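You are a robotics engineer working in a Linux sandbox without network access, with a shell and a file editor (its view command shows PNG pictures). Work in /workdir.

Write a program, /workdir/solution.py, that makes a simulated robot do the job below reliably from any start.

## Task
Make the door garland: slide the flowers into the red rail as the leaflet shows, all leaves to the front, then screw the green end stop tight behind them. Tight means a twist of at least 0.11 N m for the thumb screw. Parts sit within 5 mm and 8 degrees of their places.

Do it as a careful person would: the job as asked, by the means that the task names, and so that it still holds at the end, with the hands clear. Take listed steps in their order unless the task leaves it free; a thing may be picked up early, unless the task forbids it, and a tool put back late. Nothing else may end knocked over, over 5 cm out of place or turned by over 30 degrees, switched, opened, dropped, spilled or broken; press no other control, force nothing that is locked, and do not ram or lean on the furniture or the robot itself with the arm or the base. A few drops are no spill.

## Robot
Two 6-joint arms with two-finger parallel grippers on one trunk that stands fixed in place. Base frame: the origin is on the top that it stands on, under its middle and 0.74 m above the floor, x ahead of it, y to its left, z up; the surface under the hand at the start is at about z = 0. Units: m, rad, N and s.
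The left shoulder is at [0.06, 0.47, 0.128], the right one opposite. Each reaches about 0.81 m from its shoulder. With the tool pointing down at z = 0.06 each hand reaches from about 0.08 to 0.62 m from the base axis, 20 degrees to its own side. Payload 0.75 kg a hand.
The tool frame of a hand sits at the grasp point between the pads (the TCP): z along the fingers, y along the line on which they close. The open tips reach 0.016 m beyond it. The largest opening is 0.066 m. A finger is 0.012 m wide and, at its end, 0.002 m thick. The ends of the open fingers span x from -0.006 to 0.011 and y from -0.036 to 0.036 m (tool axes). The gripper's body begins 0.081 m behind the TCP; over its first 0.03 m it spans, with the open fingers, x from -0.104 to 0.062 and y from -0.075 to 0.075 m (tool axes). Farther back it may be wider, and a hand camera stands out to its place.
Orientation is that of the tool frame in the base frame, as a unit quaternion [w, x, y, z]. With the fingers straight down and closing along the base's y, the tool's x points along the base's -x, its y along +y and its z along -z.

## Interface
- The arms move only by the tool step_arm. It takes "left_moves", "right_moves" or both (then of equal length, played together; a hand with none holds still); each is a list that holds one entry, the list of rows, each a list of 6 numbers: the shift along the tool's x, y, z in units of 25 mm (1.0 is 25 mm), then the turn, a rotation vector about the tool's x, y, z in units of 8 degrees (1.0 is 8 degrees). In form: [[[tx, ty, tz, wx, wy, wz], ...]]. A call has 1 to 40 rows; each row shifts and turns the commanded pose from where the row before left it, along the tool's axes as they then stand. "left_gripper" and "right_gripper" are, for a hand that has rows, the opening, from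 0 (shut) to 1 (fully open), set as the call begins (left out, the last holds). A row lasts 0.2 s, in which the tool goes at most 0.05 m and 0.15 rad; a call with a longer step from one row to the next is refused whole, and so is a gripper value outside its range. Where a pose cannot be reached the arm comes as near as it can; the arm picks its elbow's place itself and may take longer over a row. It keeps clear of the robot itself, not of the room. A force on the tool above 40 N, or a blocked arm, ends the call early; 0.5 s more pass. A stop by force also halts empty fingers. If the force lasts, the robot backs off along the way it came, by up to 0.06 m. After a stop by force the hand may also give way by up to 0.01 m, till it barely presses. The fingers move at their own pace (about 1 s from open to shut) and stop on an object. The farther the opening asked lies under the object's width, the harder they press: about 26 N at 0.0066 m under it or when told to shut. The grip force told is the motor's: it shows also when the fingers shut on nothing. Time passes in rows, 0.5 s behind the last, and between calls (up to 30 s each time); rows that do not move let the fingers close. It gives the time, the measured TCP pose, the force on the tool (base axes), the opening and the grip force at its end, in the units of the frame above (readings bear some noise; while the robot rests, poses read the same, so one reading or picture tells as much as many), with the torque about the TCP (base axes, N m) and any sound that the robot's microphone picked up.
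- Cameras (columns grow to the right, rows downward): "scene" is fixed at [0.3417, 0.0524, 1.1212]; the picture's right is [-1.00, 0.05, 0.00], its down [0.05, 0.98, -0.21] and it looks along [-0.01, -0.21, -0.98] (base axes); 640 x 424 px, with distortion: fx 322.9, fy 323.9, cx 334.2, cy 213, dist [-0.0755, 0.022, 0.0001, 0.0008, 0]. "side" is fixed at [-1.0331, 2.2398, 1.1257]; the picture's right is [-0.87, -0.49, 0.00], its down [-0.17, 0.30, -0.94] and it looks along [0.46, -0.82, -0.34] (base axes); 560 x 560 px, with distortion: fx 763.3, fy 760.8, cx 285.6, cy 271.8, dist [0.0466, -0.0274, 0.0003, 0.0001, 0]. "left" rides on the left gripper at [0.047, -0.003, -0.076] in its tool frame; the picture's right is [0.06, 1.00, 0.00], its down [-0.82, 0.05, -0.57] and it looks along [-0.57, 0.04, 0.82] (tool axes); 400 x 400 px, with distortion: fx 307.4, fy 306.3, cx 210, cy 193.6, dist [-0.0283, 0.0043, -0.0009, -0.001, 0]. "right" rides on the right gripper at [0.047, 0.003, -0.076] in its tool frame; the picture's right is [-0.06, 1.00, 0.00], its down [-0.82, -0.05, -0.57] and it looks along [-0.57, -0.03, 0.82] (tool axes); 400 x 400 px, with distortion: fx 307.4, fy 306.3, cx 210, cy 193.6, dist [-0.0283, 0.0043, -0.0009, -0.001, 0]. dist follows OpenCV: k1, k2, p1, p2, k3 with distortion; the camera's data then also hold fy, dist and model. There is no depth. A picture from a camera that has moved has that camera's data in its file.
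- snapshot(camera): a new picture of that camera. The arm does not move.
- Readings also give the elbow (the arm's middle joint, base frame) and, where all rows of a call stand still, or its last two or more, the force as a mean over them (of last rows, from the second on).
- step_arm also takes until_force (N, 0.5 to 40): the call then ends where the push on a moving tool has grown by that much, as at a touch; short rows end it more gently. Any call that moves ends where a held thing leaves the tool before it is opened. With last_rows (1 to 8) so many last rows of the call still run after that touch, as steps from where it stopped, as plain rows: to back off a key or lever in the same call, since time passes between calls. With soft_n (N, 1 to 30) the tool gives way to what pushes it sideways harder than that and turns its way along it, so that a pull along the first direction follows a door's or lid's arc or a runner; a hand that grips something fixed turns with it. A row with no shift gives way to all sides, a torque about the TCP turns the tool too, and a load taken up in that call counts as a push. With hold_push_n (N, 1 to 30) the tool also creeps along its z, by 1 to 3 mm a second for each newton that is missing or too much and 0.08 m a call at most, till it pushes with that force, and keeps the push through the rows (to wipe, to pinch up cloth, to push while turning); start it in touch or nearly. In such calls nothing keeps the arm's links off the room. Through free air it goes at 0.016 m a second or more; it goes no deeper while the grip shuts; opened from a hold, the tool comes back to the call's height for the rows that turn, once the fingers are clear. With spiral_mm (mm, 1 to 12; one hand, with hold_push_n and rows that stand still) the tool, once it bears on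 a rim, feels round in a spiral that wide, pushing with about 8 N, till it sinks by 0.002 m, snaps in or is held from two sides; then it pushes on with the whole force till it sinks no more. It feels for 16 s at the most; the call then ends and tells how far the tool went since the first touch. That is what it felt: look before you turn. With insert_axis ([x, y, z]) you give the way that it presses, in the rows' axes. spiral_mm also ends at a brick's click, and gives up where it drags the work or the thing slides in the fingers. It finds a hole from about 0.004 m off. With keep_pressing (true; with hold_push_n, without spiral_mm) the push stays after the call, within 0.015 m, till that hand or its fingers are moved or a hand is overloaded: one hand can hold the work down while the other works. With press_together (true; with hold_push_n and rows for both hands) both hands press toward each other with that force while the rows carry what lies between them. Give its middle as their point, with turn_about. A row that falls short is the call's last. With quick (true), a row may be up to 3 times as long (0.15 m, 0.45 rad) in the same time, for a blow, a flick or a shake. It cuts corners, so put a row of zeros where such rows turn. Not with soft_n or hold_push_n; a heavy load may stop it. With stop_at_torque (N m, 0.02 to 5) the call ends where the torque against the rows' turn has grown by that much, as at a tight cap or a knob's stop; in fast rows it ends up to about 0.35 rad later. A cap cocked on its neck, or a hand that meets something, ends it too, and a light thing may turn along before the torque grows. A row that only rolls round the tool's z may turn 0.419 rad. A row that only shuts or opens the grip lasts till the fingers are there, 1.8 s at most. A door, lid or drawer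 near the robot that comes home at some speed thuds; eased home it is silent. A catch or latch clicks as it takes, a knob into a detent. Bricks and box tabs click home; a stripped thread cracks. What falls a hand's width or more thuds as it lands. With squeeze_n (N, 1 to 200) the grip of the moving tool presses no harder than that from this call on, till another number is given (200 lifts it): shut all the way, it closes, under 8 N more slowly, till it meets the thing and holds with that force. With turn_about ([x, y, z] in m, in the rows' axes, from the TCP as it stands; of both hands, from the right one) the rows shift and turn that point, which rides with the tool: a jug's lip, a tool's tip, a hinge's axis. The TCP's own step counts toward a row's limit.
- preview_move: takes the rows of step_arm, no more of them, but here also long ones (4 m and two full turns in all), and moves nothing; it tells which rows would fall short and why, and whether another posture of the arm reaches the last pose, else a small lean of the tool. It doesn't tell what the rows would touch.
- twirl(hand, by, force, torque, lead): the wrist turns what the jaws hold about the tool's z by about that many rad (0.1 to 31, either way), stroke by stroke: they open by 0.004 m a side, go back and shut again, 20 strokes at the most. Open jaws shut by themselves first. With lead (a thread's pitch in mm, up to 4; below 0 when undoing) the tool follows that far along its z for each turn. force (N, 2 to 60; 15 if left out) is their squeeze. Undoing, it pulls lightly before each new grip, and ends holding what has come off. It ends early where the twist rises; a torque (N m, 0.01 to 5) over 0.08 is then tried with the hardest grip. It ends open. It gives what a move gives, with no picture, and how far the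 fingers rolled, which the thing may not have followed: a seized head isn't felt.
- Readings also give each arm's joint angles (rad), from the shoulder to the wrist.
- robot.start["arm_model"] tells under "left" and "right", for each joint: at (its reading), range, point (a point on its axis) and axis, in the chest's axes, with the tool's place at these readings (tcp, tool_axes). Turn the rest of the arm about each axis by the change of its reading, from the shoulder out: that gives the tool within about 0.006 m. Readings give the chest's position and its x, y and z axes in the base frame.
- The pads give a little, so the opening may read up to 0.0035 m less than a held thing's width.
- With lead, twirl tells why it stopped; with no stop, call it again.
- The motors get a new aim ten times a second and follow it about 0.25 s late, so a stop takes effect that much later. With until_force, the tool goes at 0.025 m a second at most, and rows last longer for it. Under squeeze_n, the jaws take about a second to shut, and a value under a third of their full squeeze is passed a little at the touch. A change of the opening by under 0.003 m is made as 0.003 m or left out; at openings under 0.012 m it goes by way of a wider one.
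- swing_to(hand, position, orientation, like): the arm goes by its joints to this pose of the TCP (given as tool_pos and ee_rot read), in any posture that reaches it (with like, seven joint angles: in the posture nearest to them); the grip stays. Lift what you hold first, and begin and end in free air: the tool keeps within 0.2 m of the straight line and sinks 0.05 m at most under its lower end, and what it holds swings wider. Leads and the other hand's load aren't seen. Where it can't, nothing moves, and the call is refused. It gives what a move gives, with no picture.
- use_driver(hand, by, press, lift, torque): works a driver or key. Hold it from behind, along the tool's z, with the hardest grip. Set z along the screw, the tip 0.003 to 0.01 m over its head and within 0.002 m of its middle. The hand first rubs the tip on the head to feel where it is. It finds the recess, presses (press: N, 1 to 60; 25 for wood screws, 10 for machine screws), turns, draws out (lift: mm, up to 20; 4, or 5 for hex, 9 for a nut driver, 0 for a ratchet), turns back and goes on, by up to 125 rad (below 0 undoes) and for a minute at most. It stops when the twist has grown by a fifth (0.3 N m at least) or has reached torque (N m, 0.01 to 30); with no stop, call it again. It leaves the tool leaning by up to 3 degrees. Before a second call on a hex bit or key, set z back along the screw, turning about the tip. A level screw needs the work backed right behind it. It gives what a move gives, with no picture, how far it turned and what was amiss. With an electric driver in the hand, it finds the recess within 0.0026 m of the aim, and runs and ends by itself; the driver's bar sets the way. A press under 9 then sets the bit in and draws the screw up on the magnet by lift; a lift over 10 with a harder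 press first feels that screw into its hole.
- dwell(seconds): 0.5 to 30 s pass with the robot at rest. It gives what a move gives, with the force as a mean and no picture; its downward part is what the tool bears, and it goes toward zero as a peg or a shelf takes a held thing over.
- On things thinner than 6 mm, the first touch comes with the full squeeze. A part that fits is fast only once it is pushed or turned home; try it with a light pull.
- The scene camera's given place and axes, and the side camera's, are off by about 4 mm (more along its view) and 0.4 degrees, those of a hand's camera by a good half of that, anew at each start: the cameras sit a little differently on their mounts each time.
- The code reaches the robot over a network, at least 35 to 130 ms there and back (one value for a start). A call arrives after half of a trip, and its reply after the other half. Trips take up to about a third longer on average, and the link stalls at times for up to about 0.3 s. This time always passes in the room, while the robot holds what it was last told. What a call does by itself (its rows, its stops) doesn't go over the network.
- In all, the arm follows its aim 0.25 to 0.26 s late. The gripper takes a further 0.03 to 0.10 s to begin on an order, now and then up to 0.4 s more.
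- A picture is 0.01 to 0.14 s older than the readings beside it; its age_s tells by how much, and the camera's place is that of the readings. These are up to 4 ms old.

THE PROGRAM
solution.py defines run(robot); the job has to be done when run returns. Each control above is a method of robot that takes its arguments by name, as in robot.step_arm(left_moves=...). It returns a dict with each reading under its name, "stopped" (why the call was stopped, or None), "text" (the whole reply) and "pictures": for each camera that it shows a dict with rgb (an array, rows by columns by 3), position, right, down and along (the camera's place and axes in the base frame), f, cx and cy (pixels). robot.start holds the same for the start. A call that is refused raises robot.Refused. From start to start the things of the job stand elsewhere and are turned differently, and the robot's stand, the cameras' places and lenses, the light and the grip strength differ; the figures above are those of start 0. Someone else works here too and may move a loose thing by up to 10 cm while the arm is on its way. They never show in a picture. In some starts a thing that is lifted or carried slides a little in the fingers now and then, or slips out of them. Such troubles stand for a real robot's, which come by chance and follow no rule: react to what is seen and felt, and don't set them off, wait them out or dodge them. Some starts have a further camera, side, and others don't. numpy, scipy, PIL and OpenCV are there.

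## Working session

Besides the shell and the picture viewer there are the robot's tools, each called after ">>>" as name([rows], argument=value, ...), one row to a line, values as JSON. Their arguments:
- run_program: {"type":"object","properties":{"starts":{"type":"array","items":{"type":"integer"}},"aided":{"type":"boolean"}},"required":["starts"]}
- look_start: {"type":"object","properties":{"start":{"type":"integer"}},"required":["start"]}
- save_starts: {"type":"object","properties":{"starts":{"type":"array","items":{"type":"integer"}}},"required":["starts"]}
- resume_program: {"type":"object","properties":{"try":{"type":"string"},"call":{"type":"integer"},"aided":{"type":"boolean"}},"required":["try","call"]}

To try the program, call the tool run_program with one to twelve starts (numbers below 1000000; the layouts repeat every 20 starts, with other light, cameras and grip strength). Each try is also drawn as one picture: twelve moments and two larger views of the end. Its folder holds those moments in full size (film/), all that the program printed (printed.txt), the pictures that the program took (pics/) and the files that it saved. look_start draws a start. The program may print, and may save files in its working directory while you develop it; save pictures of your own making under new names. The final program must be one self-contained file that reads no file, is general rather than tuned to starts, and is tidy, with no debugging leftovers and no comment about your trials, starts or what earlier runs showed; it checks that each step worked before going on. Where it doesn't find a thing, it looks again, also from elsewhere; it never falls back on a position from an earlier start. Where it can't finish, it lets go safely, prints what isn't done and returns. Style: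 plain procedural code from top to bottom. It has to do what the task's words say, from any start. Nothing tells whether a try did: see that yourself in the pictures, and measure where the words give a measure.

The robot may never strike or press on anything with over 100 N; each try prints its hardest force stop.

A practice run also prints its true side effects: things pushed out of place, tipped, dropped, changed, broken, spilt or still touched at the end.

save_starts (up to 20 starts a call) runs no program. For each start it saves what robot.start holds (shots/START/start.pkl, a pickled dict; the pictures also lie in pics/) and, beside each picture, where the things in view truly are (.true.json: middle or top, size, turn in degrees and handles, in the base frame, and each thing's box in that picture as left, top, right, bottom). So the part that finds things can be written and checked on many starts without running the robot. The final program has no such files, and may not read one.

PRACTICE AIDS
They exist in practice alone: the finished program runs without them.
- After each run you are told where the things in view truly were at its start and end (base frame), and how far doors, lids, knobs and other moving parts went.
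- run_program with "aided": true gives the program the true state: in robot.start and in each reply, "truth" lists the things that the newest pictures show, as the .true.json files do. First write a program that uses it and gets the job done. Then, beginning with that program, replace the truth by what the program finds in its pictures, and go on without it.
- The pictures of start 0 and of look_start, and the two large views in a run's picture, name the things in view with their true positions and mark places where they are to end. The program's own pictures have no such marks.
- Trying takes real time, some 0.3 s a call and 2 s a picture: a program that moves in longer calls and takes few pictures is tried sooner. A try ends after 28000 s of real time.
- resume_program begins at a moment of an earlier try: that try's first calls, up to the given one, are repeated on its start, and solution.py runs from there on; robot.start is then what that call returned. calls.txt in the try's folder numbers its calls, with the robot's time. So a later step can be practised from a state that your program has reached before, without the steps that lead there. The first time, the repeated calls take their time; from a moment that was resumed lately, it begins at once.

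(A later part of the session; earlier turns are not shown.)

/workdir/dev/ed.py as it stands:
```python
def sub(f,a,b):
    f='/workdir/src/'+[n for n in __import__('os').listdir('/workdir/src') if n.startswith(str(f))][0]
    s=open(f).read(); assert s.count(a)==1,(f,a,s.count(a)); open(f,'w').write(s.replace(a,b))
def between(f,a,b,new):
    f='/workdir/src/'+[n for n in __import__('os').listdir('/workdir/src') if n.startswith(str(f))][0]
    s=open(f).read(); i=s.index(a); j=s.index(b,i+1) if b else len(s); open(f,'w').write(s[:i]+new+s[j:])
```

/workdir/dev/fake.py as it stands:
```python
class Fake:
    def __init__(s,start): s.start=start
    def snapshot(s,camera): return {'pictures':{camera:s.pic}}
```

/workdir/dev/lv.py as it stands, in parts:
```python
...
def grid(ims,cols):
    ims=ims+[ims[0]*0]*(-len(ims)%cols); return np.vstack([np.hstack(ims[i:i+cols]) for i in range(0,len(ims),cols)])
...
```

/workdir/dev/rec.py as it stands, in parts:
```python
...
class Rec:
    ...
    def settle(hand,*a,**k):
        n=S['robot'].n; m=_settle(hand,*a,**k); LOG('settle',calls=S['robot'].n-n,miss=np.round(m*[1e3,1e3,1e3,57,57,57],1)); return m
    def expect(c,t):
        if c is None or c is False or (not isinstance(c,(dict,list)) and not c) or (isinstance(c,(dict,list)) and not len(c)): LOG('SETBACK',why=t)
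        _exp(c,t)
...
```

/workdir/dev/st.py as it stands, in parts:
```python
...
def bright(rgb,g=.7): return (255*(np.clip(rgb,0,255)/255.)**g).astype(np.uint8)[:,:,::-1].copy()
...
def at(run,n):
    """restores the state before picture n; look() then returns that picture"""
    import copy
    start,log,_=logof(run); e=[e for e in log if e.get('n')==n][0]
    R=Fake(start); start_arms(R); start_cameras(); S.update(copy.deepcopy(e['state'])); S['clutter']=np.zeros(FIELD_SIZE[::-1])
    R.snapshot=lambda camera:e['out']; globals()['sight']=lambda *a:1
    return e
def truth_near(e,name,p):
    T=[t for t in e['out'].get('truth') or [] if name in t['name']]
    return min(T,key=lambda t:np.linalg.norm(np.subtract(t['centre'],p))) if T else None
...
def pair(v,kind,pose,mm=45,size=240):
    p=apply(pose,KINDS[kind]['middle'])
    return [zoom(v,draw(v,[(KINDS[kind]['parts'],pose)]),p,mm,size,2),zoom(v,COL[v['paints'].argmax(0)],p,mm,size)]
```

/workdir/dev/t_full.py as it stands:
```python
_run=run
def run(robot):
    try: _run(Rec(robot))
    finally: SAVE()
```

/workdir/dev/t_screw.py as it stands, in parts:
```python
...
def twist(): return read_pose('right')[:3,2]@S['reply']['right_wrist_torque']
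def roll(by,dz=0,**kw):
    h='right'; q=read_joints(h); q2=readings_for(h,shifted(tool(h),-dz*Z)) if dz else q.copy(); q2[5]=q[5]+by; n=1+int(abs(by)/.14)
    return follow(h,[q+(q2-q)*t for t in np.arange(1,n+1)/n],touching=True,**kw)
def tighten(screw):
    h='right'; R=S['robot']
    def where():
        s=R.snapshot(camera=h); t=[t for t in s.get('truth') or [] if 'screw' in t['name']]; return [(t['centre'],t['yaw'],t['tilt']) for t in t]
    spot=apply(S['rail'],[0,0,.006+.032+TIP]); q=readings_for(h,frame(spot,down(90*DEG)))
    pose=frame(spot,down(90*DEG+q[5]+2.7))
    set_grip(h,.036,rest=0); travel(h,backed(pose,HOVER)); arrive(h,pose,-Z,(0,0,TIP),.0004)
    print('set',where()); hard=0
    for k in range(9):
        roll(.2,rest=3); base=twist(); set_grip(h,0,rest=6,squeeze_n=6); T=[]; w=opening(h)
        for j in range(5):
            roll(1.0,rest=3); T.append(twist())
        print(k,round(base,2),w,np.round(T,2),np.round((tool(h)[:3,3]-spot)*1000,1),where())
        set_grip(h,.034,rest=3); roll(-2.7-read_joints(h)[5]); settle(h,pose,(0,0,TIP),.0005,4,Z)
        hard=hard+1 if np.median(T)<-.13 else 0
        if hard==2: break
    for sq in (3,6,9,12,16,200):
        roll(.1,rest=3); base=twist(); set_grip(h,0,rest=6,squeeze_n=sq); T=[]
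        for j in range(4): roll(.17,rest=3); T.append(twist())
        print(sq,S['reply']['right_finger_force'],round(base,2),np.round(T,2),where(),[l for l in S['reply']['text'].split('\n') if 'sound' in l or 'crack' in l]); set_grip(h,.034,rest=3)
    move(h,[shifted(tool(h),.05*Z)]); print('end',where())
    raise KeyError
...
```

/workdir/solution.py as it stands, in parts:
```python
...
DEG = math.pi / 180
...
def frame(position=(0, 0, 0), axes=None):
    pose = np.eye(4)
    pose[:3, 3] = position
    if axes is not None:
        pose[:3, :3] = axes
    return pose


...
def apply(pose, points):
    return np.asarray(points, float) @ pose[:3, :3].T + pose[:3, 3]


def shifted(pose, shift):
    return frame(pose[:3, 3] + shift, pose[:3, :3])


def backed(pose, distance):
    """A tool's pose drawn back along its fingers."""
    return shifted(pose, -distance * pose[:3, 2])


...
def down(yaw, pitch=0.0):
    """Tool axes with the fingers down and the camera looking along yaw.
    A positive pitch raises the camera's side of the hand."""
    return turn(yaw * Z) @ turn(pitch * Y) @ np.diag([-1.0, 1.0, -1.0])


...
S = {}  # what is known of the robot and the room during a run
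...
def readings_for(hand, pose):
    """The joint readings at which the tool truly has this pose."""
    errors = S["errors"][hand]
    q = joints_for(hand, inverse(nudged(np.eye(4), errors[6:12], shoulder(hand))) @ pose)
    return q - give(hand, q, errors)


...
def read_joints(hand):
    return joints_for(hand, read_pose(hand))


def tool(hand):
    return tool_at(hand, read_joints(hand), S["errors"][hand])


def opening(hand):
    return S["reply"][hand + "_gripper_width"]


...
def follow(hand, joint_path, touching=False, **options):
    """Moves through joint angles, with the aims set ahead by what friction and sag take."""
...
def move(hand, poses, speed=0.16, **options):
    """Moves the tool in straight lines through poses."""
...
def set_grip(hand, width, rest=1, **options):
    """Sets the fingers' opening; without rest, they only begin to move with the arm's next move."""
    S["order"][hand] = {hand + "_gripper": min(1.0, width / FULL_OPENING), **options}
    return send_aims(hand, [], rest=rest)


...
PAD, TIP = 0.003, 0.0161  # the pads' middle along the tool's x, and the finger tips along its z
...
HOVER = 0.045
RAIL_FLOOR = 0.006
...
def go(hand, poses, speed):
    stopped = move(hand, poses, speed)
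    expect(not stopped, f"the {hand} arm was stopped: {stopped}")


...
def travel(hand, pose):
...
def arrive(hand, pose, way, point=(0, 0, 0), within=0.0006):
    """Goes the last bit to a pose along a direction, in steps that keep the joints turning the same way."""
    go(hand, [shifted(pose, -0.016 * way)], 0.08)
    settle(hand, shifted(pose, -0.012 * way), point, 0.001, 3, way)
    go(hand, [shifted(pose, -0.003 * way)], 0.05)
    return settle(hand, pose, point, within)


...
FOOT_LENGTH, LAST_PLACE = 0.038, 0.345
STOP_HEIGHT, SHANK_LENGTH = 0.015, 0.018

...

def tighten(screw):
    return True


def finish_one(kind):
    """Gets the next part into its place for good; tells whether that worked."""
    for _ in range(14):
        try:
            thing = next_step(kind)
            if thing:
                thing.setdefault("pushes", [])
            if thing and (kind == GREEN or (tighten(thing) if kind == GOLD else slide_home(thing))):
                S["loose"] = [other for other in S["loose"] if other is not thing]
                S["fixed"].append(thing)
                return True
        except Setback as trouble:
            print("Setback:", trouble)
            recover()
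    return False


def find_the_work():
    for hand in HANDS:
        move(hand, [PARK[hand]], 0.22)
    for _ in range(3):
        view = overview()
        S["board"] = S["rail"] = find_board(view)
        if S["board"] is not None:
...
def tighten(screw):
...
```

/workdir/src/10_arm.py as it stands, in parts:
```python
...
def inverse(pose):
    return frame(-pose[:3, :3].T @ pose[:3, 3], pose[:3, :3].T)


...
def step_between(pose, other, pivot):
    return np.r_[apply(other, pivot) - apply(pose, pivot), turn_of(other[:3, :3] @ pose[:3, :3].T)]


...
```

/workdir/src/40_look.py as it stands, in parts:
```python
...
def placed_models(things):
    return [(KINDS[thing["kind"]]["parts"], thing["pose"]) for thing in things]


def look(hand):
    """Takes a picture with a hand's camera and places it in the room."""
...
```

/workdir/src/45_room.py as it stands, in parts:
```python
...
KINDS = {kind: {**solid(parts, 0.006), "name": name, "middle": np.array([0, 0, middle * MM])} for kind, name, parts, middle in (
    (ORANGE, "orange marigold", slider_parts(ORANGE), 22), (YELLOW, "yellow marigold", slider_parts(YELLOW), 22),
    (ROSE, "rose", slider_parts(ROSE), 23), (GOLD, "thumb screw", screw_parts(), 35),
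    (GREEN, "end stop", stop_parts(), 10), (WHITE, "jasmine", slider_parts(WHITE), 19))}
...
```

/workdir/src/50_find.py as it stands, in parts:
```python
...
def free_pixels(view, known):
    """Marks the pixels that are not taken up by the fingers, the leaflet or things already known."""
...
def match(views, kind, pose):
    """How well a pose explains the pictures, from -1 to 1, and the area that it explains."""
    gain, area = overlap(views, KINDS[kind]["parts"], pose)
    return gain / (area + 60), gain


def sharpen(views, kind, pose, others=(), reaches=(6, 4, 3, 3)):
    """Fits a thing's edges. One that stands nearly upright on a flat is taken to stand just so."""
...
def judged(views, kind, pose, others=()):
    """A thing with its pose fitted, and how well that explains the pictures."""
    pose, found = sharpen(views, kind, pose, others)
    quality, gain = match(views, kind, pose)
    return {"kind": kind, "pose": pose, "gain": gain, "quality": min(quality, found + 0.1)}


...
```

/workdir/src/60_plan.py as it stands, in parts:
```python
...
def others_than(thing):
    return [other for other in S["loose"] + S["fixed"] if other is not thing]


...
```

```bash
cd /workdir
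for r in 010_start39 010_start28; do python dev/lv.py $r text 30 130 | grep "#" | cut -c1-150; done
python - <<'E'
s=open('/workdir/dev/t_screw.py').read()
a=s.index("    print('set'"); b=s.index("    move(h,[shifted(tool(h),.05")
s=s[:a]+'''    print('set',where())
    def stroke(torque,by=2.34):
        set_grip(h,0,rest=5,squeeze_n=200); q=read_joints(h); n=int(by/.06)
        st=follow(h,[q+[0,0,0,0,0,.06*k] for k in range(1,n+1)],touching=True,stop_at_torque=torque)
        txt=S['reply']['text']; got=read_joints(h)[5]-q[5]; tw=twist(); set_grip(h,.034,rest=3)
        print(torque,round(got,2),round(tw,2),st and st[:60],np.round((tool(h)[:3,3]-spot)*1000,1),where(),'crack' in txt)
        if read_joints(h)[5]>.3: roll(-2.7-read_joints(h)[5])
        settle(h,frame(spot,tool(h)[:3,:3]),(0,0,TIP),.0005,4,Z)
        return st,got
    for k in range(18):
        st,got=stroke(.06)
        if st and got<.4: break
    for t in (.08,.11,.14,.17,.2,.25,.3): stroke(t,.7)
'''+s[b:]
open('/workdir/dev/t_screw.py','w').write(s)
E
cat src/*.py dev/rec.py dev/t_screw.py > solution.py
```

```text
   # take {'hand': 'right', 'kind': 2, 'at': [0.265, -0.296, 0.012], 'tilt': 0, 'b': 0, 'w': 0.0198, 'to': [0.321, -0.16, 0.018]}
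   # settle {'calls': 2, 'miss': [0.7, 0.0, -2.6, -0.2, -0.6, 0.1]}
   # settle {'calls': 5, 'miss': [-0.2, 1.0, 0.6, 0.7, -0.1, 0.1]}
   # settle {'calls': 1, 'miss': [0.3, -0.0, -2.0, -0.1, -0.0, 0.1]}
   # settle {'calls': 0, 'miss': [0.4, -0.2, -0.6, -0.0, -0.1, -0.1]}
   # take {'hand': 'right', 'kind': 8, 'at': [0.335, -0.306, 0.016], 'tilt': 0, 'b': -30, 'w': 0.0244, 'to': [0.321, -0.16, 0.018]}
   # settle {'calls': 0, 'miss': [-1.5, -1.2, -2.1, -0.2, 0.1, 0.4]}
   # settle {'calls': 5, 'miss': [0.1, 0.3, 0.4, -0.1, 0.5, 0.0]}
   # settle {'calls': 1, 'miss': [-0.2, 0.3, -2.3, -0.0, -0.1, 0.2]}
   # settle {'calls': 1, 'miss': [0.0, 0.1, 1.7, 0.3, -0.0, -0.3]}
   # touch {'depth': 0.0038, 'off': [-0.0006, -0.0006, -0.0038]}
   # settle {'calls': 1, 'miss': [-0.2, 0.2, -1.5, 0.2, -0.1, 0.2]}
   # settle {'calls': 0, 'miss': [-0.4, -0.2, -3.5, -0.2, -0.1, -0.3]}
   # settle {'calls': 1, 'miss': [-0.1, -0.0, 0.1, 0.1, 0.1, 0.0]}
   # settle {'calls': 3, 'miss': [-0.1, -0.4, 1.6, 0.2, 0.3, -0.1]}
   # settle {'calls': 4, 'miss': [-0.2, -1.0, -1.2, 0.0, 0.5, 0.0]}
   # settle {'calls': 0, 'miss': [-0.1, -0.2, -1.3, 0.0, 0.6, -0.2]}
   # take {'hand': 'right', 'kind': 2, 'at': [0.265, -0.291, 0.012], 'tilt': 0, 'b': 0, 'w': 0.0198, 'to': [0.32, -0.155, 0.018]}
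   # settle {'calls': 2, 'miss': [-0.0, 0.5, -1.7, 0.5, -0.1, -0.1]}
   # settle {'calls': 5, 'miss': [-0.4, 0.7, -0.0, 0.2, -0.1, 0.2]}
   # settle {'calls': 0, 'miss': [-0.1, 0.1, -3.6, -0.1, 0.1, -0.0]}
   # settle {'calls': 0, 'miss': [-0.2, 0.2, -0.7, 0.0, -0.1, 0.3]}
   # take {'hand': 'right', 'kind': 8, 'at': [0.335, -0.301, 0.016], 'tilt': 0, 'b': -30, 'w': 0.0244, 'to': [0.32, -0.155, 0.018]}
   # settle {'calls': 1, 'miss': [0.7, 0.9, 0.8, 0.2, -0.1, 0.1]}
   # settle {'calls': 1, 'miss': [-0.1, 0.5, -0.1, 0.2, 0.1, -0.2]}
   # settle {'calls': 1, 'miss': [-0.5, -0.2, -0.7, 0.6, -0.5, -0.2]}
   # settle {'calls': 4, 'miss': [0.3, -0.2, -1.0, -0.0, 0.1, -0.0]}
   # touch {'depth': 0.0056, 'off': [0.0, 0.0009, -0.0056]}
   # settle {'calls': 0, 'miss': [-0.1, 0.2, -1.7, -0.0, 0.1, -0.1]}
   # settle {'calls': 0, 'miss': [-0.2, 0.3, -3.1, 0.4, 0.1, -0.2]}
   # settle {'calls': 5, 'miss': [-0.2, 2.2, 1.6, 0.4, -0.0, 0.0]}
   # settle {'calls': 4, 'miss': [-0.5, -0.7, -0.8, -0.4, 0.2, 0.1]}
   # settle {'calls': 1, 'miss': [0.2, 0.1, -1.4, -0.3, -0.1, 0.3]}
```

>>> run_program(starts=[39,28], aided=true)

```text
start 39: the program ran to its end; ended at 489 s after 253 calls; force stops 0; side effects: none; picture: runs/011_start39/film.png
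truly, at the start (base frame, m): marigold slider middle [0.52, -0.326, 0.017], turned 6.0 degrees; jasmine slider middle [0.524, 0.229, 0.016], turned -37.0 degrees; marigold slider middle [0.395, 0.03, 0.029], turned 171.0 degrees; jasmine slider middle [0.409, -0.178, 0.028], turned 139.0 degrees; rose slider middle [0.378, 0.278, 0.029], turned -83.0 degrees; jasmine slider middle [0.376, -0.257, 0.028], turned 92.0 degrees; marigold slider middle [0.174, -0.125, 0.01], turned -16.0 degrees; jasmine slider middle [0.502, 0.291, 0.016], turned 131.0 degrees; marigold slider middle [0.425, -0.061, 0.029], turned -93.0 degrees; end stop middle [0.263, -0.298, 0.02], turned -82.0 degrees; thumb screw middle [0.333, -0.308, 0.04], turned 90.0 degrees; garland rail middle [0.324, 0.012, 0.019], turned -90.0 degrees; door garland board middle [0.353, -0.028, 0.017], turned -90.0 degrees; door garland leaflet middle [0.609, -0.022, 0.133], turned -89.0 degrees
truly, at the end (base frame, m): marigold slider middle [0.52, -0.326, 0.017], turned 6.0 degrees; jasmine slider middle [0.524, 0.229, 0.016], turned -37.0 degrees; marigold slider middle [0.395, 0.031, 0.029], turned 171.0 degrees; jasmine slider middle [0.409, -0.178, 0.028], turned 139.0 degrees; rose slider middle [0.378, 0.278, 0.029], turned -83.0 degrees; jasmine slider middle [0.376, -0.257, 0.028], turned 92.0 degrees; marigold slider middle [0.174, -0.125, 0.01], turned -16.0 degrees; jasmine slider middle [0.502, 0.291, 0.016], turned 131.0 degrees; marigold slider middle [0.425, -0.061, 0.029], turned -93.0 degrees; end stop middle [0.318, -0.162, 0.025], turned 91.0 degrees; thumb screw middle [0.318, -0.162, 0.039], turned 73.0 degrees; door garland board middle [0.353, -0.028, 0.017], turned -90.0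 degrees; garland rail middle [0.324, 0.013, 0.019], turned -90.0 degrees; silk kerchief middle [0.362, 0.459, 0.026], its own corners [[0.254, 0.44, 0.064], [0.275, 0.555, 0.0], [0.502, 0.421, 0.001], [0.413, 0.335, 0.036]], 27% lying open; door garland leaflet middle [0.609, -0.022, 0.133], turned -89.0 degrees; red tape gun middle [0.361, 0.663, 0.029], turned 2.0 degrees
set [([0.319, -0.162, 0.042], 103.0, 0)]
0.06 2.35 -0.05 None [-0.6 -0.7  0.9] [([0.318, -0.163, 0.042], -31.0, 0)] False
0.06 2.34 0.04 None [ 0.9 -0.9  0.6] [([0.319, -0.162, 0.042], -165.0, 0)] False
0.06 2.34 0.03 None [ 1.6 -0.1  1. ] [([0.319, -0.162, 0.041], 63.0, 0)] False
0.06 2.35 0.01 None [ 0.2 -0.6  2.1] [([0.318, -0.162, 0.041], -72.0, 0)] False
0.06 2.34 -0.04 None [ 0.1 -0.2  0.8] [([0.319, -0.162, 0.041], 155.0, 0)] False
0.06 2.34 -0.02 None [ 0.1 -0.4  0.4] [([0.319, -0.162, 0.04], 21.0, 0)] False
0.06 2.35 0.02 None [ 0.9  0.7 -0.2] [([0.319, -0.161, 0.04], -114.0, 0)] False
0.06 2.33 -0.05 None [-0.7  0.1 -0.4] [([0.318, -0.162, 0.04], 113.0, 0)] False
0.06 2.33 -0.09 None [0.9 0.2 0. ] [([0.319, -0.162, 0.039], -20.0, 0)] False
0.06 2.33 -0.01 None [ 0.2 -0.8 -0.5] [([0.318, -0.162, 0.039], -154.0, 0)] False
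0.06 1.84 0.14 stopped in row 32 (right hand): the torque grew by the amoun [-0.7 -0.5 -0.3] [([0.318, -0.162, 0.039], 101.0, 0)] False
0.06 0.03 0.16 stopped in row 3 (right hand): the torque grew by the amount [-0.4 -0.3 -0.4] [([0.318, -0.162, 0.039], 100.0, 0)] False
0.08 0.07 0.15 stopped in row 3 (right hand): the torque grew by the amount [-0.4 -0.4 -0.1] [([0.318, -0.162, 0.039], 102.0, 0)] False
0.11 0.12 0.19 stopped in row 3 (right hand): the torque grew by the amount [-0.5 -0.2 -1.3] [([0.318, -0.162, 0.039], 100.0, 0)] False
0.14 0.16 0.12 stopped in row 4 (right hand): the torque grew by the amount [-0.7 -0.  -1.6] [([0.318, -0.162, 0.039], 93.0, 0)] False
0.17 0.14 0.16 stopped in row 3 (right hand): the torque grew by the amount [ 0.5  1.3 -1. ] [([0.318, -0.162, 0.039], 87.0, 0)] False
0.2 0.07 0.3 stopped in row 3 (right hand): the torque grew by the amount [-0.4 -0.8  1.4] [([0.318, -0.162, 0.039], 84.0, 0)] False
0.25 0.1 0.14 stopped in row 3 (right hand): the torque grew by the amount [-0.8 -1.5 -0.5] [([0.318, -0.162, 0.039], 81.0, 0)] False
0.3 0.21 0.14 stopped in row 5 (right hand): the torque grew by the amount [ 0.5  1.4 -0.7] [([0.318, -0.162, 0.039], 73.0, 0)] False
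end [([0.318, -0.162, 0.039], 73.0, 0)]

start 28: the program ran to its end; ended at 460 s after 222 calls; force stops 0; side effects: none; picture: runs/011_start28/film.png
truly, at the start (base frame, m): marigold slider middle [0.185, -0.198, 0.017], turned 178.0 degrees; jasmine slider middle [0.432, 0.265, 0.028], turned -32.0 degrees; marigold slider middle [0.422, 0.042, 0.029], turned -90.0 degrees; jasmine slider middle [0.255, -0.203, 0.028], turned -1.0 degrees; rose slider middle [0.422, 0.182, 0.029], turned -90.0 degrees; jasmine slider middle [0.235, -0.103, 0.028], turned -178.0 degrees; marigold slider middle [0.391, -0.307, 0.029], turned 165.0 degrees; jasmine slider middle [0.545, 0.273, 0.016], turned 151.0 degrees; marigold slider middle [0.445, -0.155, 0.029], turned 168.0 degrees; end stop middle [0.263, -0.298, 0.02], turned -82.0 degrees; thumb screw middle [0.333, -0.308, 0.04], turned 90.0 degrees; garland rail middle [0.324, 0.012, 0.019], turned -90.0 degrees; door garland board middle [0.353, -0.028, 0.017], turned -90.0 degrees; door garland leaflet middle [0.623, 0.0, 0.133], turned -90.0 degrees
truly, at the end (base frame, m): marigold slider middle [0.185, -0.198, 0.017], turned 178.0 degrees; jasmine slider middle [0.432, 0.266, 0.028], turned -32.0 degrees; marigold slider middle [0.423, 0.043, 0.029], turned -90.0 degrees; jasmine slider middle [0.255, -0.202, 0.028], turned -1.0 degrees; rose slider middle [0.422, 0.183, 0.029], turned -90.0 degrees; jasmine slider middle [0.235, -0.102, 0.028], turned -178.0 degrees; marigold slider middle [0.391, -0.307, 0.029], turned 165.0 degrees; jasmine slider middle [0.545, 0.273, 0.016], turned 151.0 degrees; marigold slider middle [0.445, -0.154, 0.029], turned 168.0 degrees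; end stop middle [0.318, -0.161, 0.025], turned -90.0 degrees; thumb screw middle [0.319, -0.161, 0.039], turned 78.0 degrees; door garland board middle [0.353, -0.027, 0.017], turned -90.0 degrees; garland rail middle [0.325, 0.013, 0.019], turned -90.0 degrees; silk kerchief middle [0.362, 0.459, 0.026], its own corners [[0.254, 0.44, 0.064], [0.275, 0.555, 0.0], [0.502, 0.421, 0.001], [0.413, 0.335, 0.036]], 27% lying open; door garland leaflet middle [0.623, 0.0, 0.133], turned -90.0 degrees; red tape gun middle [0.361, 0.663, 0.029], turned 2.0 degrees
set [([0.318, -0.162, 0.042], 106.0, 0)]
0.06 2.32 -0.12 None [-0.5 -1.5  1.3] [([0.318, -0.163, 0.042], -27.0, 0)] False
0.06 2.33 -0.08 None [ 0.5 -0.5  0.3] [([0.318, -0.162, 0.042], -162.0, 0)] False
0.06 2.33 -0.11 None [0.  0.1 1.7] [([0.319, -0.161, 0.041], 68.0, 0)] False
0.06 2.34 -0.01 None [-0.   1.9  1.9] [([0.319, -0.161, 0.041], -66.0, 0)] False
0.06 2.34 -0.06 None [-0.9  0.7  0.3] [([0.318, -0.162, 0.041], 161.0, 0)] False
0.06 2.34 -0.08 None [-1.2 -1.4 -0.7] [([0.318, -0.162, 0.04], 27.0, 0)] False
0.06 2.35 -0.03 None [-0.   0.3 -1.5] [([0.319, -0.161, 0.04], -107.0, 0)] False
0.06 2.34 0.02 None [ 0.1  0.9 -1.6] [([0.319, -0.161, 0.04], 118.0, 0)] False
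0.06 2.34 -0.04 None [-0.5 -0.1 -1.9] [([0.318, -0.162, 0.039], -16.0, 0)] False
0.06 2.35 -0.04 None [-0.1  0.6 -2.4] [([0.319, -0.161, 0.039], -149.0, 0)] False
0.06 1.72 0.05 stopped in row 30 (right hand): the torque grew by the amoun [-1.5  0.2  0.4] [([0.318, -0.162, 0.039], 113.0, 0)] False
0.06 0.03 0.06 stopped in row 3 (right hand): the torque grew by the amount [0.1 0.3 0.4] [([0.319, -0.162, 0.039], 111.0, 0)] False
0.08 0.02 0.09 stopped in row 3 (right hand): the torque grew by the amount [0.1 0.6 0.4] [([0.319, -0.162, 0.039], 110.0, 0)] False
0.11 0.13 0.16 stopped in row 3 (right hand): the torque grew by the amount [0.8 0.5 0.2] [([0.319, -0.162, 0.039], 103.0, 0)] False
0.14 0.1 0.17 stopped in row 3 (right hand): the torque grew by the amount [1.2 0.4 0.2] [([0.319, -0.161, 0.039], 98.0, 0)] False
0.17 0.24 0.23 stopped in row 6 (right hand): the torque grew by the amount [-0.   0.3 -1.2] [([0.318, -0.162, 0.039], 96.0, 0)] False
0.2 0.15 0.13 stopped in row 4 (right hand): the torque grew by the amount [-0.4  0.7 -1.4] [([0.318, -0.161, 0.039], 89.0, 0)] False
0.25 0.05 0.23 stopped in row 3 (right hand): the torque grew by the amount [ 0.4  0.2 -1.2] [([0.319, -0.161, 0.039], 87.0, 0)] False
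0.3 0.19 0.13 stopped in row 5 (right hand): the torque grew by the amount [ 0.2  0.4 -1.3] [([0.319, -0.161, 0.039], 78.0, 0)] False
end [([0.319, -0.161, 0.039], 78.0, 0)]
```

```bash
cd /workdir
python - <<'E'
exec(open('/workdir/dev/ed.py').read())
between(80,'def tighten','def finish_one','''def tighten(screw):
    """Turns the screw down stroke by stroke; tells whether it got tight. Fingers that slip round the knob would
    drag the light rail along, so they grip as hard as they can and a stroke ends where the twist is reached."""
    spot = apply(S["rail"], (RAIL_FLOOR + 0.032 + TIP) * Z)
    roll = readings_for("right", frame(spot, down(90 * DEG)))[5]
    pose = frame(spot, down(90 * DEG + roll + 2.6))
    set_grip("right", 0.038, rest=0)
    travel("right", backed(pose, HOVER))
    arrive("right", pose, -Z, (0, 0, TIP))
    for _ in range(18):
        set_grip("right", 0, rest=5, squeeze_n=200)
        expect(abs(opening("right") - 0.0244) < 0.003, "the fingers missed the screw's knob")
        q = read_joints("right")
        stopped = follow("right", [q + [0, 0, 0, 0, 0, 0.06 * row] for row in range(1, 39)], touching=True, stop_at_torque=TWIST)
        tight = stopped and read_joints("right")[5] - q[5] < 0.3
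        set_grip("right", 0.036, rest=3)
        expect(not stopped or "torque grew" in stopped, f"the right arm was stopped: {stopped}")
        if tight:
            break
        if read_joints("right")[5] > 0.3:
            go("right", [pose], 0.16)
        settle("right", frame(spot, tool("right")[:3, :3]), (0, 0, TIP), tries=4)
    go("right", [backed(tool("right"), HOVER)], 0.05)
    return tight


''')
sub(80,'STOP_HEIGHT, SHANK_LENGTH = 0.015, 0.018','STOP_HEIGHT = 0.015\nTWIST = 0.2  # N m, with a margin over the 0.11 that counts as tight')
E
cat src/*.py dev/rec.py dev/t_full.py > solution.py; python -c "import ast;ast.parse(open('solution.py').read())"
```

```text
(no output)
```

>>> run_program(starts=[28,39,26], aided=true)

```text
start 28: the program ran to its end; ended at 860 s after 533 calls; force stops 0; side effects: toran rail was pushed out of place; picture: runs/012_start28/film.png
truly, at the start (base frame, m): marigold slider middle [0.185, -0.198, 0.017], turned 178.0 degrees; jasmine slider middle [0.432, 0.265, 0.028], turned -32.0 degrees; marigold slider middle [0.422, 0.042, 0.029], turned -90.0 degrees; jasmine slider middle [0.255, -0.203, 0.028], turned -1.0 degrees; rose slider middle [0.422, 0.182, 0.029], turned -90.0 degrees; jasmine slider middle [0.235, -0.103, 0.028], turned -178.0 degrees; marigold slider middle [0.391, -0.307, 0.029], turned 165.0 degrees; jasmine slider middle [0.545, 0.273, 0.016], turned 151.0 degrees; marigold slider middle [0.445, -0.155, 0.029], turned 168.0 degrees; end stop middle [0.263, -0.298, 0.02], turned -82.0 degrees; thumb screw middle [0.333, -0.308, 0.04], turned 90.0 degrees; garland rail middle [0.324, 0.012, 0.019], turned -90.0 degrees; door garland board middle [0.353, -0.028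, 0.017], turned -90.0 degrees; door garland leaflet middle [0.623, 0.0, 0.133], turned -90.0 degrees
truly, at the end (base frame, m): marigold slider middle [0.096, -0.016, 0.025], turned -38.0 degrees; jasmine slider middle [0.432, 0.265, 0.028], turned -32.0 degrees; marigold slider middle [0.422, 0.042, 0.029], turned -90.0 degrees; jasmine slider middle [0.324, -0.233, 0.028], turned 0.0 degrees; rose slider middle [0.422, 0.182, 0.029], turned -90.0 degrees; jasmine slider middle [0.181, -0.076, 0.016], turned -173.0 degrees; marigold slider middle [0.391, -0.307, 0.029], turned 165.0 degrees; jasmine slider middle [0.545, 0.273, 0.016], turned 151.0 degrees; marigold slider middle [0.171, -0.232, 0.017], turned -150.0 degrees; end stop middle [0.263, -0.298, 0.02], turned -82.0 degrees; thumb screw middle [0.333, -0.308, 0.04], turned 90.0 degrees; garland rail middle [0.19, -0.036, 0.019], turned -38.0 degrees; door garland board middle [0.353, -0.028, 0.017], turned -90.0 degrees; silk kerchief middle [0.362, 0.459, 0.026], its own corners [[0.254, 0.44, 0.064], [0.275, 0.555, 0.0], [0.502, 0.421, 0.001], [0.413, 0.335, 0.036]], 27% lying open; red tape gun middle [0.361, 0.663, 0.029], turned 2.0 degrees
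Setback: a flower did not arrive at its place
Setback: the left arm was stopped: stopped in row 13 (left hand): the held thing left the tool; the commanded pose is now the measured one
Setback: a thing is no longer where it was
Setback: a thing is no longer where it was
Setback: the orange marigold is not where it was
Setback: the right arm was stopped: stopped in row 15 (right hand): the arm was blocked; the commanded pose is now the measured one
Not done: orange marigold, jasmine, yellow marigold, jasmine, rose, jasmine, yellow marigold, jasmine, orange marigold, end stop, thumb screw

start 39: the program ran to its end; ended at 1149 s after 594 calls; force stops 1, the hardest at 40 N; side effects: toran rail tipped; toran flower1 broken; toran rail was pushed out of place; picture: runs/012_start39/film.png
truly, at the start (base frame, m): marigold slider middle [0.52, -0.326, 0.017], turned 6.0 degrees; jasmine slider middle [0.524, 0.229, 0.016], turned -37.0 degrees; marigold slider middle [0.395, 0.03, 0.029], turned 171.0 degrees; jasmine slider middle [0.409, -0.178, 0.028], turned 139.0 degrees; rose slider middle [0.378, 0.278, 0.029], turned -83.0 degrees; jasmine slider middle [0.376, -0.257, 0.028], turned 92.0 degrees; marigold slider middle [0.174, -0.125, 0.01], turned -16.0 degrees; jasmine slider middle [0.502, 0.291, 0.016], turned 131.0 degrees; marigold slider middle [0.425, -0.061, 0.029], turned -93.0 degrees; end stop middle [0.263, -0.298, 0.02], turned -82.0 degrees; thumb screw middle [0.333, -0.308, 0.04], turned 90.0 degrees; garland rail middle [0.324, 0.012, 0.019], turned -90.0 degrees; door garland board middle [0.353, -0.028, 0.017], turned -90.0 degrees; door garland leaflet middle [0.609, -0.022, 0.133], turned -89.0 degrees
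truly, at the end (base frame, m): marigold slider middle [0.386, -0.052, 0.063], turned 147.0 degrees; jasmine slider middle [0.524, 0.229, 0.016], turned -37.0 degrees; marigold slider middle [0.486, -0.013, 0.029], turned 142.0 degrees; jasmine slider middle [0.409, -0.177, 0.028], turned 139.0 degrees; rose slider middle [0.379, 0.279, 0.029], turned -83.0 degrees; jasmine slider middle [0.356, -0.276, 0.028], turned 88.0 degrees; marigold slider middle [0.174, -0.125, 0.01], turned -16.0 degrees; jasmine slider middle [0.502, 0.291, 0.016], turned 131.0 degrees; marigold slider middle [0.397, -0.082, 0.062], turned -118.0 degrees; end stop middle [0.263, -0.297, 0.02], turned -82.0 degrees; thumb screw middle [0.333, -0.307, 0.04], turned 90.0 degrees; silk kerchief middle [0.362, 0.459, 0.026], its own corners [[0.254, 0.44, 0.064], [0.275, 0.555, 0.0], [0.502, 0.421, 0.001], [0.413, 0.335, 0.036]], 27% lying open; red tape gun middle [0.361, 0.663, 0.029], turned 2.0 degrees; door garland board middle [0.353, -0.027, 0.017], turned -90.0 degrees
Setback: a flower did not arrive at its place
Setback: a flower did not arrive at its place
Setback: the left arm was stopped: stopped in row 14 (left hand): the held thing left the tool; the commanded pose is now the measured one
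Setback: the right arm was stopped: stopped in row 13 (right hand): the held thing left the tool; the commanded pose is now the measured one
Setback: the orange marigold is not to be seen in the fingers
Setback: the orange marigold is not to be seen in the fingers
Setback: the right arm was stopped: stopped in row 39 (right hand): the held thing left the tool; the commanded pose is now the measured one
Setback: the orange marigold is not where it was
Setback: the orange marigold is not to be seen in the fingers
Setback: no orange marigold was found
Setback: no orange marigold was found
Setback: the orange marigold is not where it was
Not done: orange marigold, jasmine, yellow marigold, jasmine, rose, jasmine, yellow marigold, jasmine, orange marigold, end stop, thumb screw

start 26: the program ran to its end; ended at 884 s after 531 calls; force stops 0; side effects: toran rail was pushed out of place; picture: runs/012_start26/film.png
truly, at the start (base frame, m): marigold slider middle [0.35, -0.395, 0.017], turned -114.0 degrees; jasmine slider middle [0.426, 0.297, 0.028], turned 86.0 degrees; marigold slider middle [0.42, 0.096, 0.029], turned 116.0 degrees; jasmine slider middle [0.416, -0.304, 0.028], turned 28.0 degrees; rose slider middle [0.434, 0.191, 0.029], turned -56.0 degrees; jasmine slider middle [0.342, -0.247, 0.028], turned 170.0 degrees; marigold slider middle [0.208, -0.166, 0.019], turned 19.0 degrees; jasmine slider middle [0.547, 0.261, 0.016], turned -23.0 degrees; marigold slider middle [0.428, -0.212, 0.029], turned 1.0 degrees; end stop middle [0.248, -0.317, 0.02], turned 157.0 degrees; thumb screw middle [0.339, -0.33, 0.025], turned -9.0 degrees; garland rail middle [0.324, 0.012, 0.019], turned -90.0 degrees; door garland board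 middle [0.353, -0.028, 0.017], turned -90.0 degrees; door garland leaflet middle [0.619, -0.046, 0.133], turned -91.0 degrees
truly, at the end (base frame, m): marigold slider middle [0.287, -0.167, 0.049], turned -88.0 degrees; jasmine slider middle [0.427, 0.299, 0.028], turned 85.0 degrees; marigold slider middle [0.421, 0.097, 0.029], turned 116.0 degrees; jasmine slider middle [0.419, -0.309, 0.028], turned 28.0 degrees; rose slider middle [0.434, 0.192, 0.029], turned -56.0 degrees; jasmine slider middle [0.363, -0.247, 0.028], turned 167.0 degrees; marigold slider middle [0.207, -0.166, 0.019], turned 21.0 degrees; jasmine slider middle [0.547, 0.261, 0.016], turned -23.0 degrees; marigold slider middle [0.406, -0.125, 0.022], turned -53.0 degrees; end stop middle [0.248, -0.315, 0.02], turned 157.0 degrees; thumb screw middle [0.442, -0.605, 0.013], turned 117.0 degrees; silk kerchief middle [0.362, 0.459, 0.026], its own corners [[0.254, 0.44, 0.064], [0.275, 0.555, 0.0], [0.502, 0.421, 0.001], [0.413, 0.335, 0.036]], 27% lying open; garland rail middle [0.325, -0.145, 0.031], turned -88.0 degrees; red tape gun middle [0.361, 0.663, 0.029], turned 2.0 degrees; door garland board middle [0.353, -0.026, 0.017], turned -90.0 degrees
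Setback: a flower did not arrive at its place
Setback: the left arm was stopped: stopped in row 14 (left hand): the held thing left the tool; the commanded pose is now the measured one
Setback: the orange marigold is not where it was
Setback: a thing is no longer where it was
Setback: the orange marigold is not to be seen in the fingers
Setback: the orange marigold is not to be seen in the fingers
Not done: orange marigold, jasmine, yellow marigold, jasmine, rose, jasmine, yellow marigold, jasmine, orange marigold, end stop, thumb screw
```

```bash
cd /workdir
for r in 012_start28 012_start39 012_start26; do echo $r; python dev/lv.py $r text 30 330 | grep -B1 "# take\|SETBACK" | grep -v '^--' | cut -c1-135 | awk '{print} /SETBACK/{exit}'; done
```

```text
012_start28
31 snap scene
   # take {'hand': 'right', 'kind': 3, 'at': [0.257, -0.195, 0.012], 'tilt': 0, 'b': 0, 'w': 0.0285, 'to': [0.325, -0.225, 0.012]}
55 snap scene
   # take {'hand': 'right', 'kind': 3, 'at': [0.237, -0.095, 0.012], 'tilt': 0, 'b': 0, 'w': 0.0285, 'to': [0.19, -0.06, 0.0]}
81 snap scene
   # take {'hand': 'right', 'kind': 6, 'at': [0.186, -0.223, 0.0], 'tilt': 0, 'b': 0, 'w': 0.031, 'to': [0.32, -0.153, 0.018]}
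114 snap right
   # SETBACK {'why': 'a flower did not arrive at its place'}
012_start39
31 snap scene
   # take {'hand': 'right', 'kind': 6, 'at': [0.463, -0.062, 0.012], 'tilt': 0, 'b': 0, 'w': 0.031, 'to': [0.321, -0.158, 0.018]}
57 snap scene
   # take {'hand': 'right', 'kind': 6, 'at': [0.322, -0.155, 0.019], 'tilt': 9, 'b': 0, 'w': 0.031, 'to': [0.321, -0.158, 0.018]}
99 snap right
   # SETBACK {'why': 'a flower did not arrive at its place'}
012_start26
31 snap scene
   # take {'hand': 'right', 'kind': 6, 'at': [0.374, -0.405, 0.0], 'tilt': 0, 'b': 0, 'w': 0.031, 'to': [0.313, -0.155, 0.018]}
75 snap right
   # SETBACK {'why': 'a flower did not arrive at its place'}
```

```bash
cd /workdir; python dev/lv.py 012_start28 text 82 120 | cut -c1-120; python dev/lv.py 012_start28 pics 83 93 96 104 114; cp v/m.png v/m1.png; python dev/lv.py 012_start26 range 33 76; cp v/m.png v/m2.png; python dev/lv.py 012_start39 range 33 100
```

```text
82 step r 8 gripper=1.0 [0.1827, -0.2226, 0.0773] 0.066 0.1 [0.2, 2.6, 5.8]  
83 snap right
84 step r 3 gripper=0.773 [0.1852, -0.2233, 0.0512] 0.0512 0.1 [0.3, 0.4, 7.1]  
85 step r 2 [0.184, -0.2223, 0.0487] 0.0512 0.1 [0.8, -0.6, 5.8]  
   # settle {'calls': 1, 'miss': [-0.0, -0.4, -2.6, 0.0, -0.1, 0.4]}
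86 step r 3 [0.183, -0.2223, 0.0377] 0.0512 0.1 [1.1, 0.3, 6.8]  
87 step r 2 [0.1831, -0.2229, 0.0335] 0.0512 0.1 [0.3, 0.4, 5.5]  
88 step r 2 [0.1842, -0.2222, 0.0332] 0.0512 0.1 [2.2, 1.1, 5.3]  
   # settle {'calls': 2, 'miss': [-0.3, -0.2, 0.8, 0.4, 0.1, 0.0]}
89 step r 8 gripper=0.0 ueeze_n=3 [0.1837, -0.222, 0.032] 0.0296 1.5 [-1.0, -1.4, 2.1]  
90 step r 3 [0.1839, -0.2229, 0.0521] 0.0296 1.1 [0.6, 0.1, -9.4]  
91 step r 21 [0.3163, -0.1505, 0.0747] 0.0296 0.6 [3.1, 1.3, 6.5]  
92 snap right
93 step r 3 [0.3158, -0.1524, 0.066] 0.0296 1.5 [1.2, 1.8, 6.7]  
   # settle {'calls': 0, 'miss': [0.2, 0.5, -3.4, 0.1, -0.2, 0.0]}
94 snap right
95 step r 3 [0.3154, -0.1527, 0.0585] 0.0296 0.9 [-1.0, 0.7, 4.8]  
96 step r 2 [0.3159, -0.1523, 0.0575] 0.0296 0.4 [2.4, 2.0, 5.4]  
   # settle {'calls': 1, 'miss': [0.5, 0.0, 0.2, -0.2, -0.1, 0.3]}
97 step r 2 [0.3161, -0.1516, 0.0531] 0.0296 0.7 [2.7, 0.7, 5.8]  
98 step r 4 gripper=0.773 [0.3157, -0.1514, 0.0532] 0.0504 0.0 [-0.7, 0.4, -0.8]  
99 step r 4 [0.3168, -0.1523, 0.0775] 0.0504 0.1 [0.6, 0.5, -8.8]  
100 step r 3 gripper=1.0 [0.3167, -0.1539, 0.0984] 0.0656 0.0 [0.0, 0.3, -9.6]  
101 snap right
102 snap scene
103 step r 7 gripper=0.061 [0.3197, -0.1914, 0.0789] 0.0032 0.1 [0.8, 1.3, 6.6]  
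104 step r 4 [0.3179, -0.1928, 0.0564] 0.0032 0.0 [1.5, 0.5, 6.9]  
105 step r 2 [0.3168, -0.188, 0.0562] 0.0032 0.2 [2.1, 0.2, 5.3]  
106 step r 2 [0.3174, -0.1847, 0.0571] 0.0032 0.0 [0.9, 1.0, 6.1]  
107 step r 2 [0.3179, -0.1867, 0.0558] 0.0032 0.0 [2.3, -0.4, 5.1]  
   # settle {'calls': 3, 'miss': [0.0, 0.5, 1.3, -0.1, 1.0, 0.7]}
108 step r 5 [0.3168, -0.1417, 0.0561] 0.0032 0.1 [-8.2, -10.0, 0.5]  
109 step r 25 [0.3174, 0.1496, 0.0564] 0.0032 0.1 [-3.0, -8.7, 3.5]  
110 step r 3 [0.3167, 0.155, 0.0551] 0.0032 0.0 [-9.9, -18.6, 2.7]  
111 step r 2 [0.3168, 0.1598, 0.0563] 0.0032 0.3 [-10.3, -21.6, 3.0]  
   # settle {'calls': 1, 'miss': [0.5, 0.3, 0.6, 0.0, -0.5, -0.1]}
112 step r 5 [0.3175, 0.1311, 0.0944] 0.0032 0.1 [10.3, 20.0, -3.6]  
113 step r 6 gripper=1.0 [0.3169, 0.1204, 0.1173] 0.066 0.1 [-0.3, 1.5, -8.0]  
114 snap right
   # SETBACK {'why': 'a flower did not arrive at its place'}
115 step r 3 gripper=1.0 [0.3169, 0.1204, 0.1173] 0.066 0.2 [0.4, 0.1, -8.3]  
116 step r 5 [0.3176, 0.104, 0.1389] 0.066 0.1 [11.3, 21.9, -1.2]  
117 step r 21 [0.1971, -0.3611, 0.2615] 0.066 0.0 [9.1, 8.2, 4.3]  
118 step l 6 gripper=1.0 [0.2028, 0.2659, 0.2567] 0.066 0.1 [-5.7, 8.9, -6.3]  
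119 snap left
120 step l 34 [0.4499, 0.2838, 0.2917] 0.066 0.1 [-11.7, 7.7, -6.6]  
[83, 114]
[33, 43, 48, 53, 62, 75]
[33, 47, 49, 56, 59, 71, 73, 76, 86, 99]
```

```bash
cd /workdir; cat > dev/a4.py <<'E'
# a4.py run n kind-or-"last": what recognise makes of the thing nearest the image's aim
exec(open('/workdir/dev/st.py').read())
ims=[]
for arg in sys.argv[1:]:
    run_,n,x,y=arg.split(','); e=at(run_,int(n)); h=e['kw']['camera']; v=look(h)
    th=min(S['loose']+S['fixed'],key=lambda t:math.dist(t['pose'][:2,3],(float(x),float(y)))); k=th['kind']; others=others_than(th); free_pixels(v,others)
    seen=judged([v],k,th['pose'],placed_models(others)); pose,found=sharpen([v],k,th['pose'],placed_models(others))
    t=truth_near(e,KINDS[k]['name'].split()[-1],th['pose'][:3,3])
    print(arg,'q %.2f found %.2f'%(match([v],k,pose)[0],found),np.round(step_between(th['pose'],pose,KINDS[k]['middle'])*[1e3,1e3,1e3,57,57,57],1),np.round((inverse(S['board'])@pose)[:3,3]*1000,1),t and (t['centre'],t['yaw'],t['tilt']))
    ims+=[cv2.resize(bright(v['rgb']),(240,240),interpolation=cv2.INTER_AREA)]+pair(v,k,pose,mm=55)
cv2.imwrite('v/m.png',grid(ims,6))
E
python dev/a4.py 012_start28,114,.32,.19 012_start26,75,.32,.19 012_start39,99,.32,.19 012_start39,56,.32,-.15
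```

```text
012_start28,114,.32,.19 q 0.69 found 0.43 [-0.   1.2 -0.  -0.1 -0.1 -0.5] [  0.4 346.5   5.9] ([0.285, 0.183, 0.035], -90.0, 0)
012_start26,75,.32,.19 q 0.74 found 0.42 [ 0.4  1.7  0.3  0.7 -0.  -1.1] [  0.4 347.4   6.3] ([0.286, 0.184, 0.035], -90.0, 0)
012_start39,99,.32,.19 q 0.68 found 0.42 [-0.3  1.9  0.4  0.7  0.  -0.8] [ -0.3 347.6   6.4] ([0.286, 0.183, 0.035], -90.0, 0)
012_start39,56,.32,-.15 q 0.96 found 0.95 [-3.8  3.6  0.4 -0.1 -8.8  2.1] [0.6 4.7 7.5] ([0.284, -0.158, 0.031], -88.0, 9)
```

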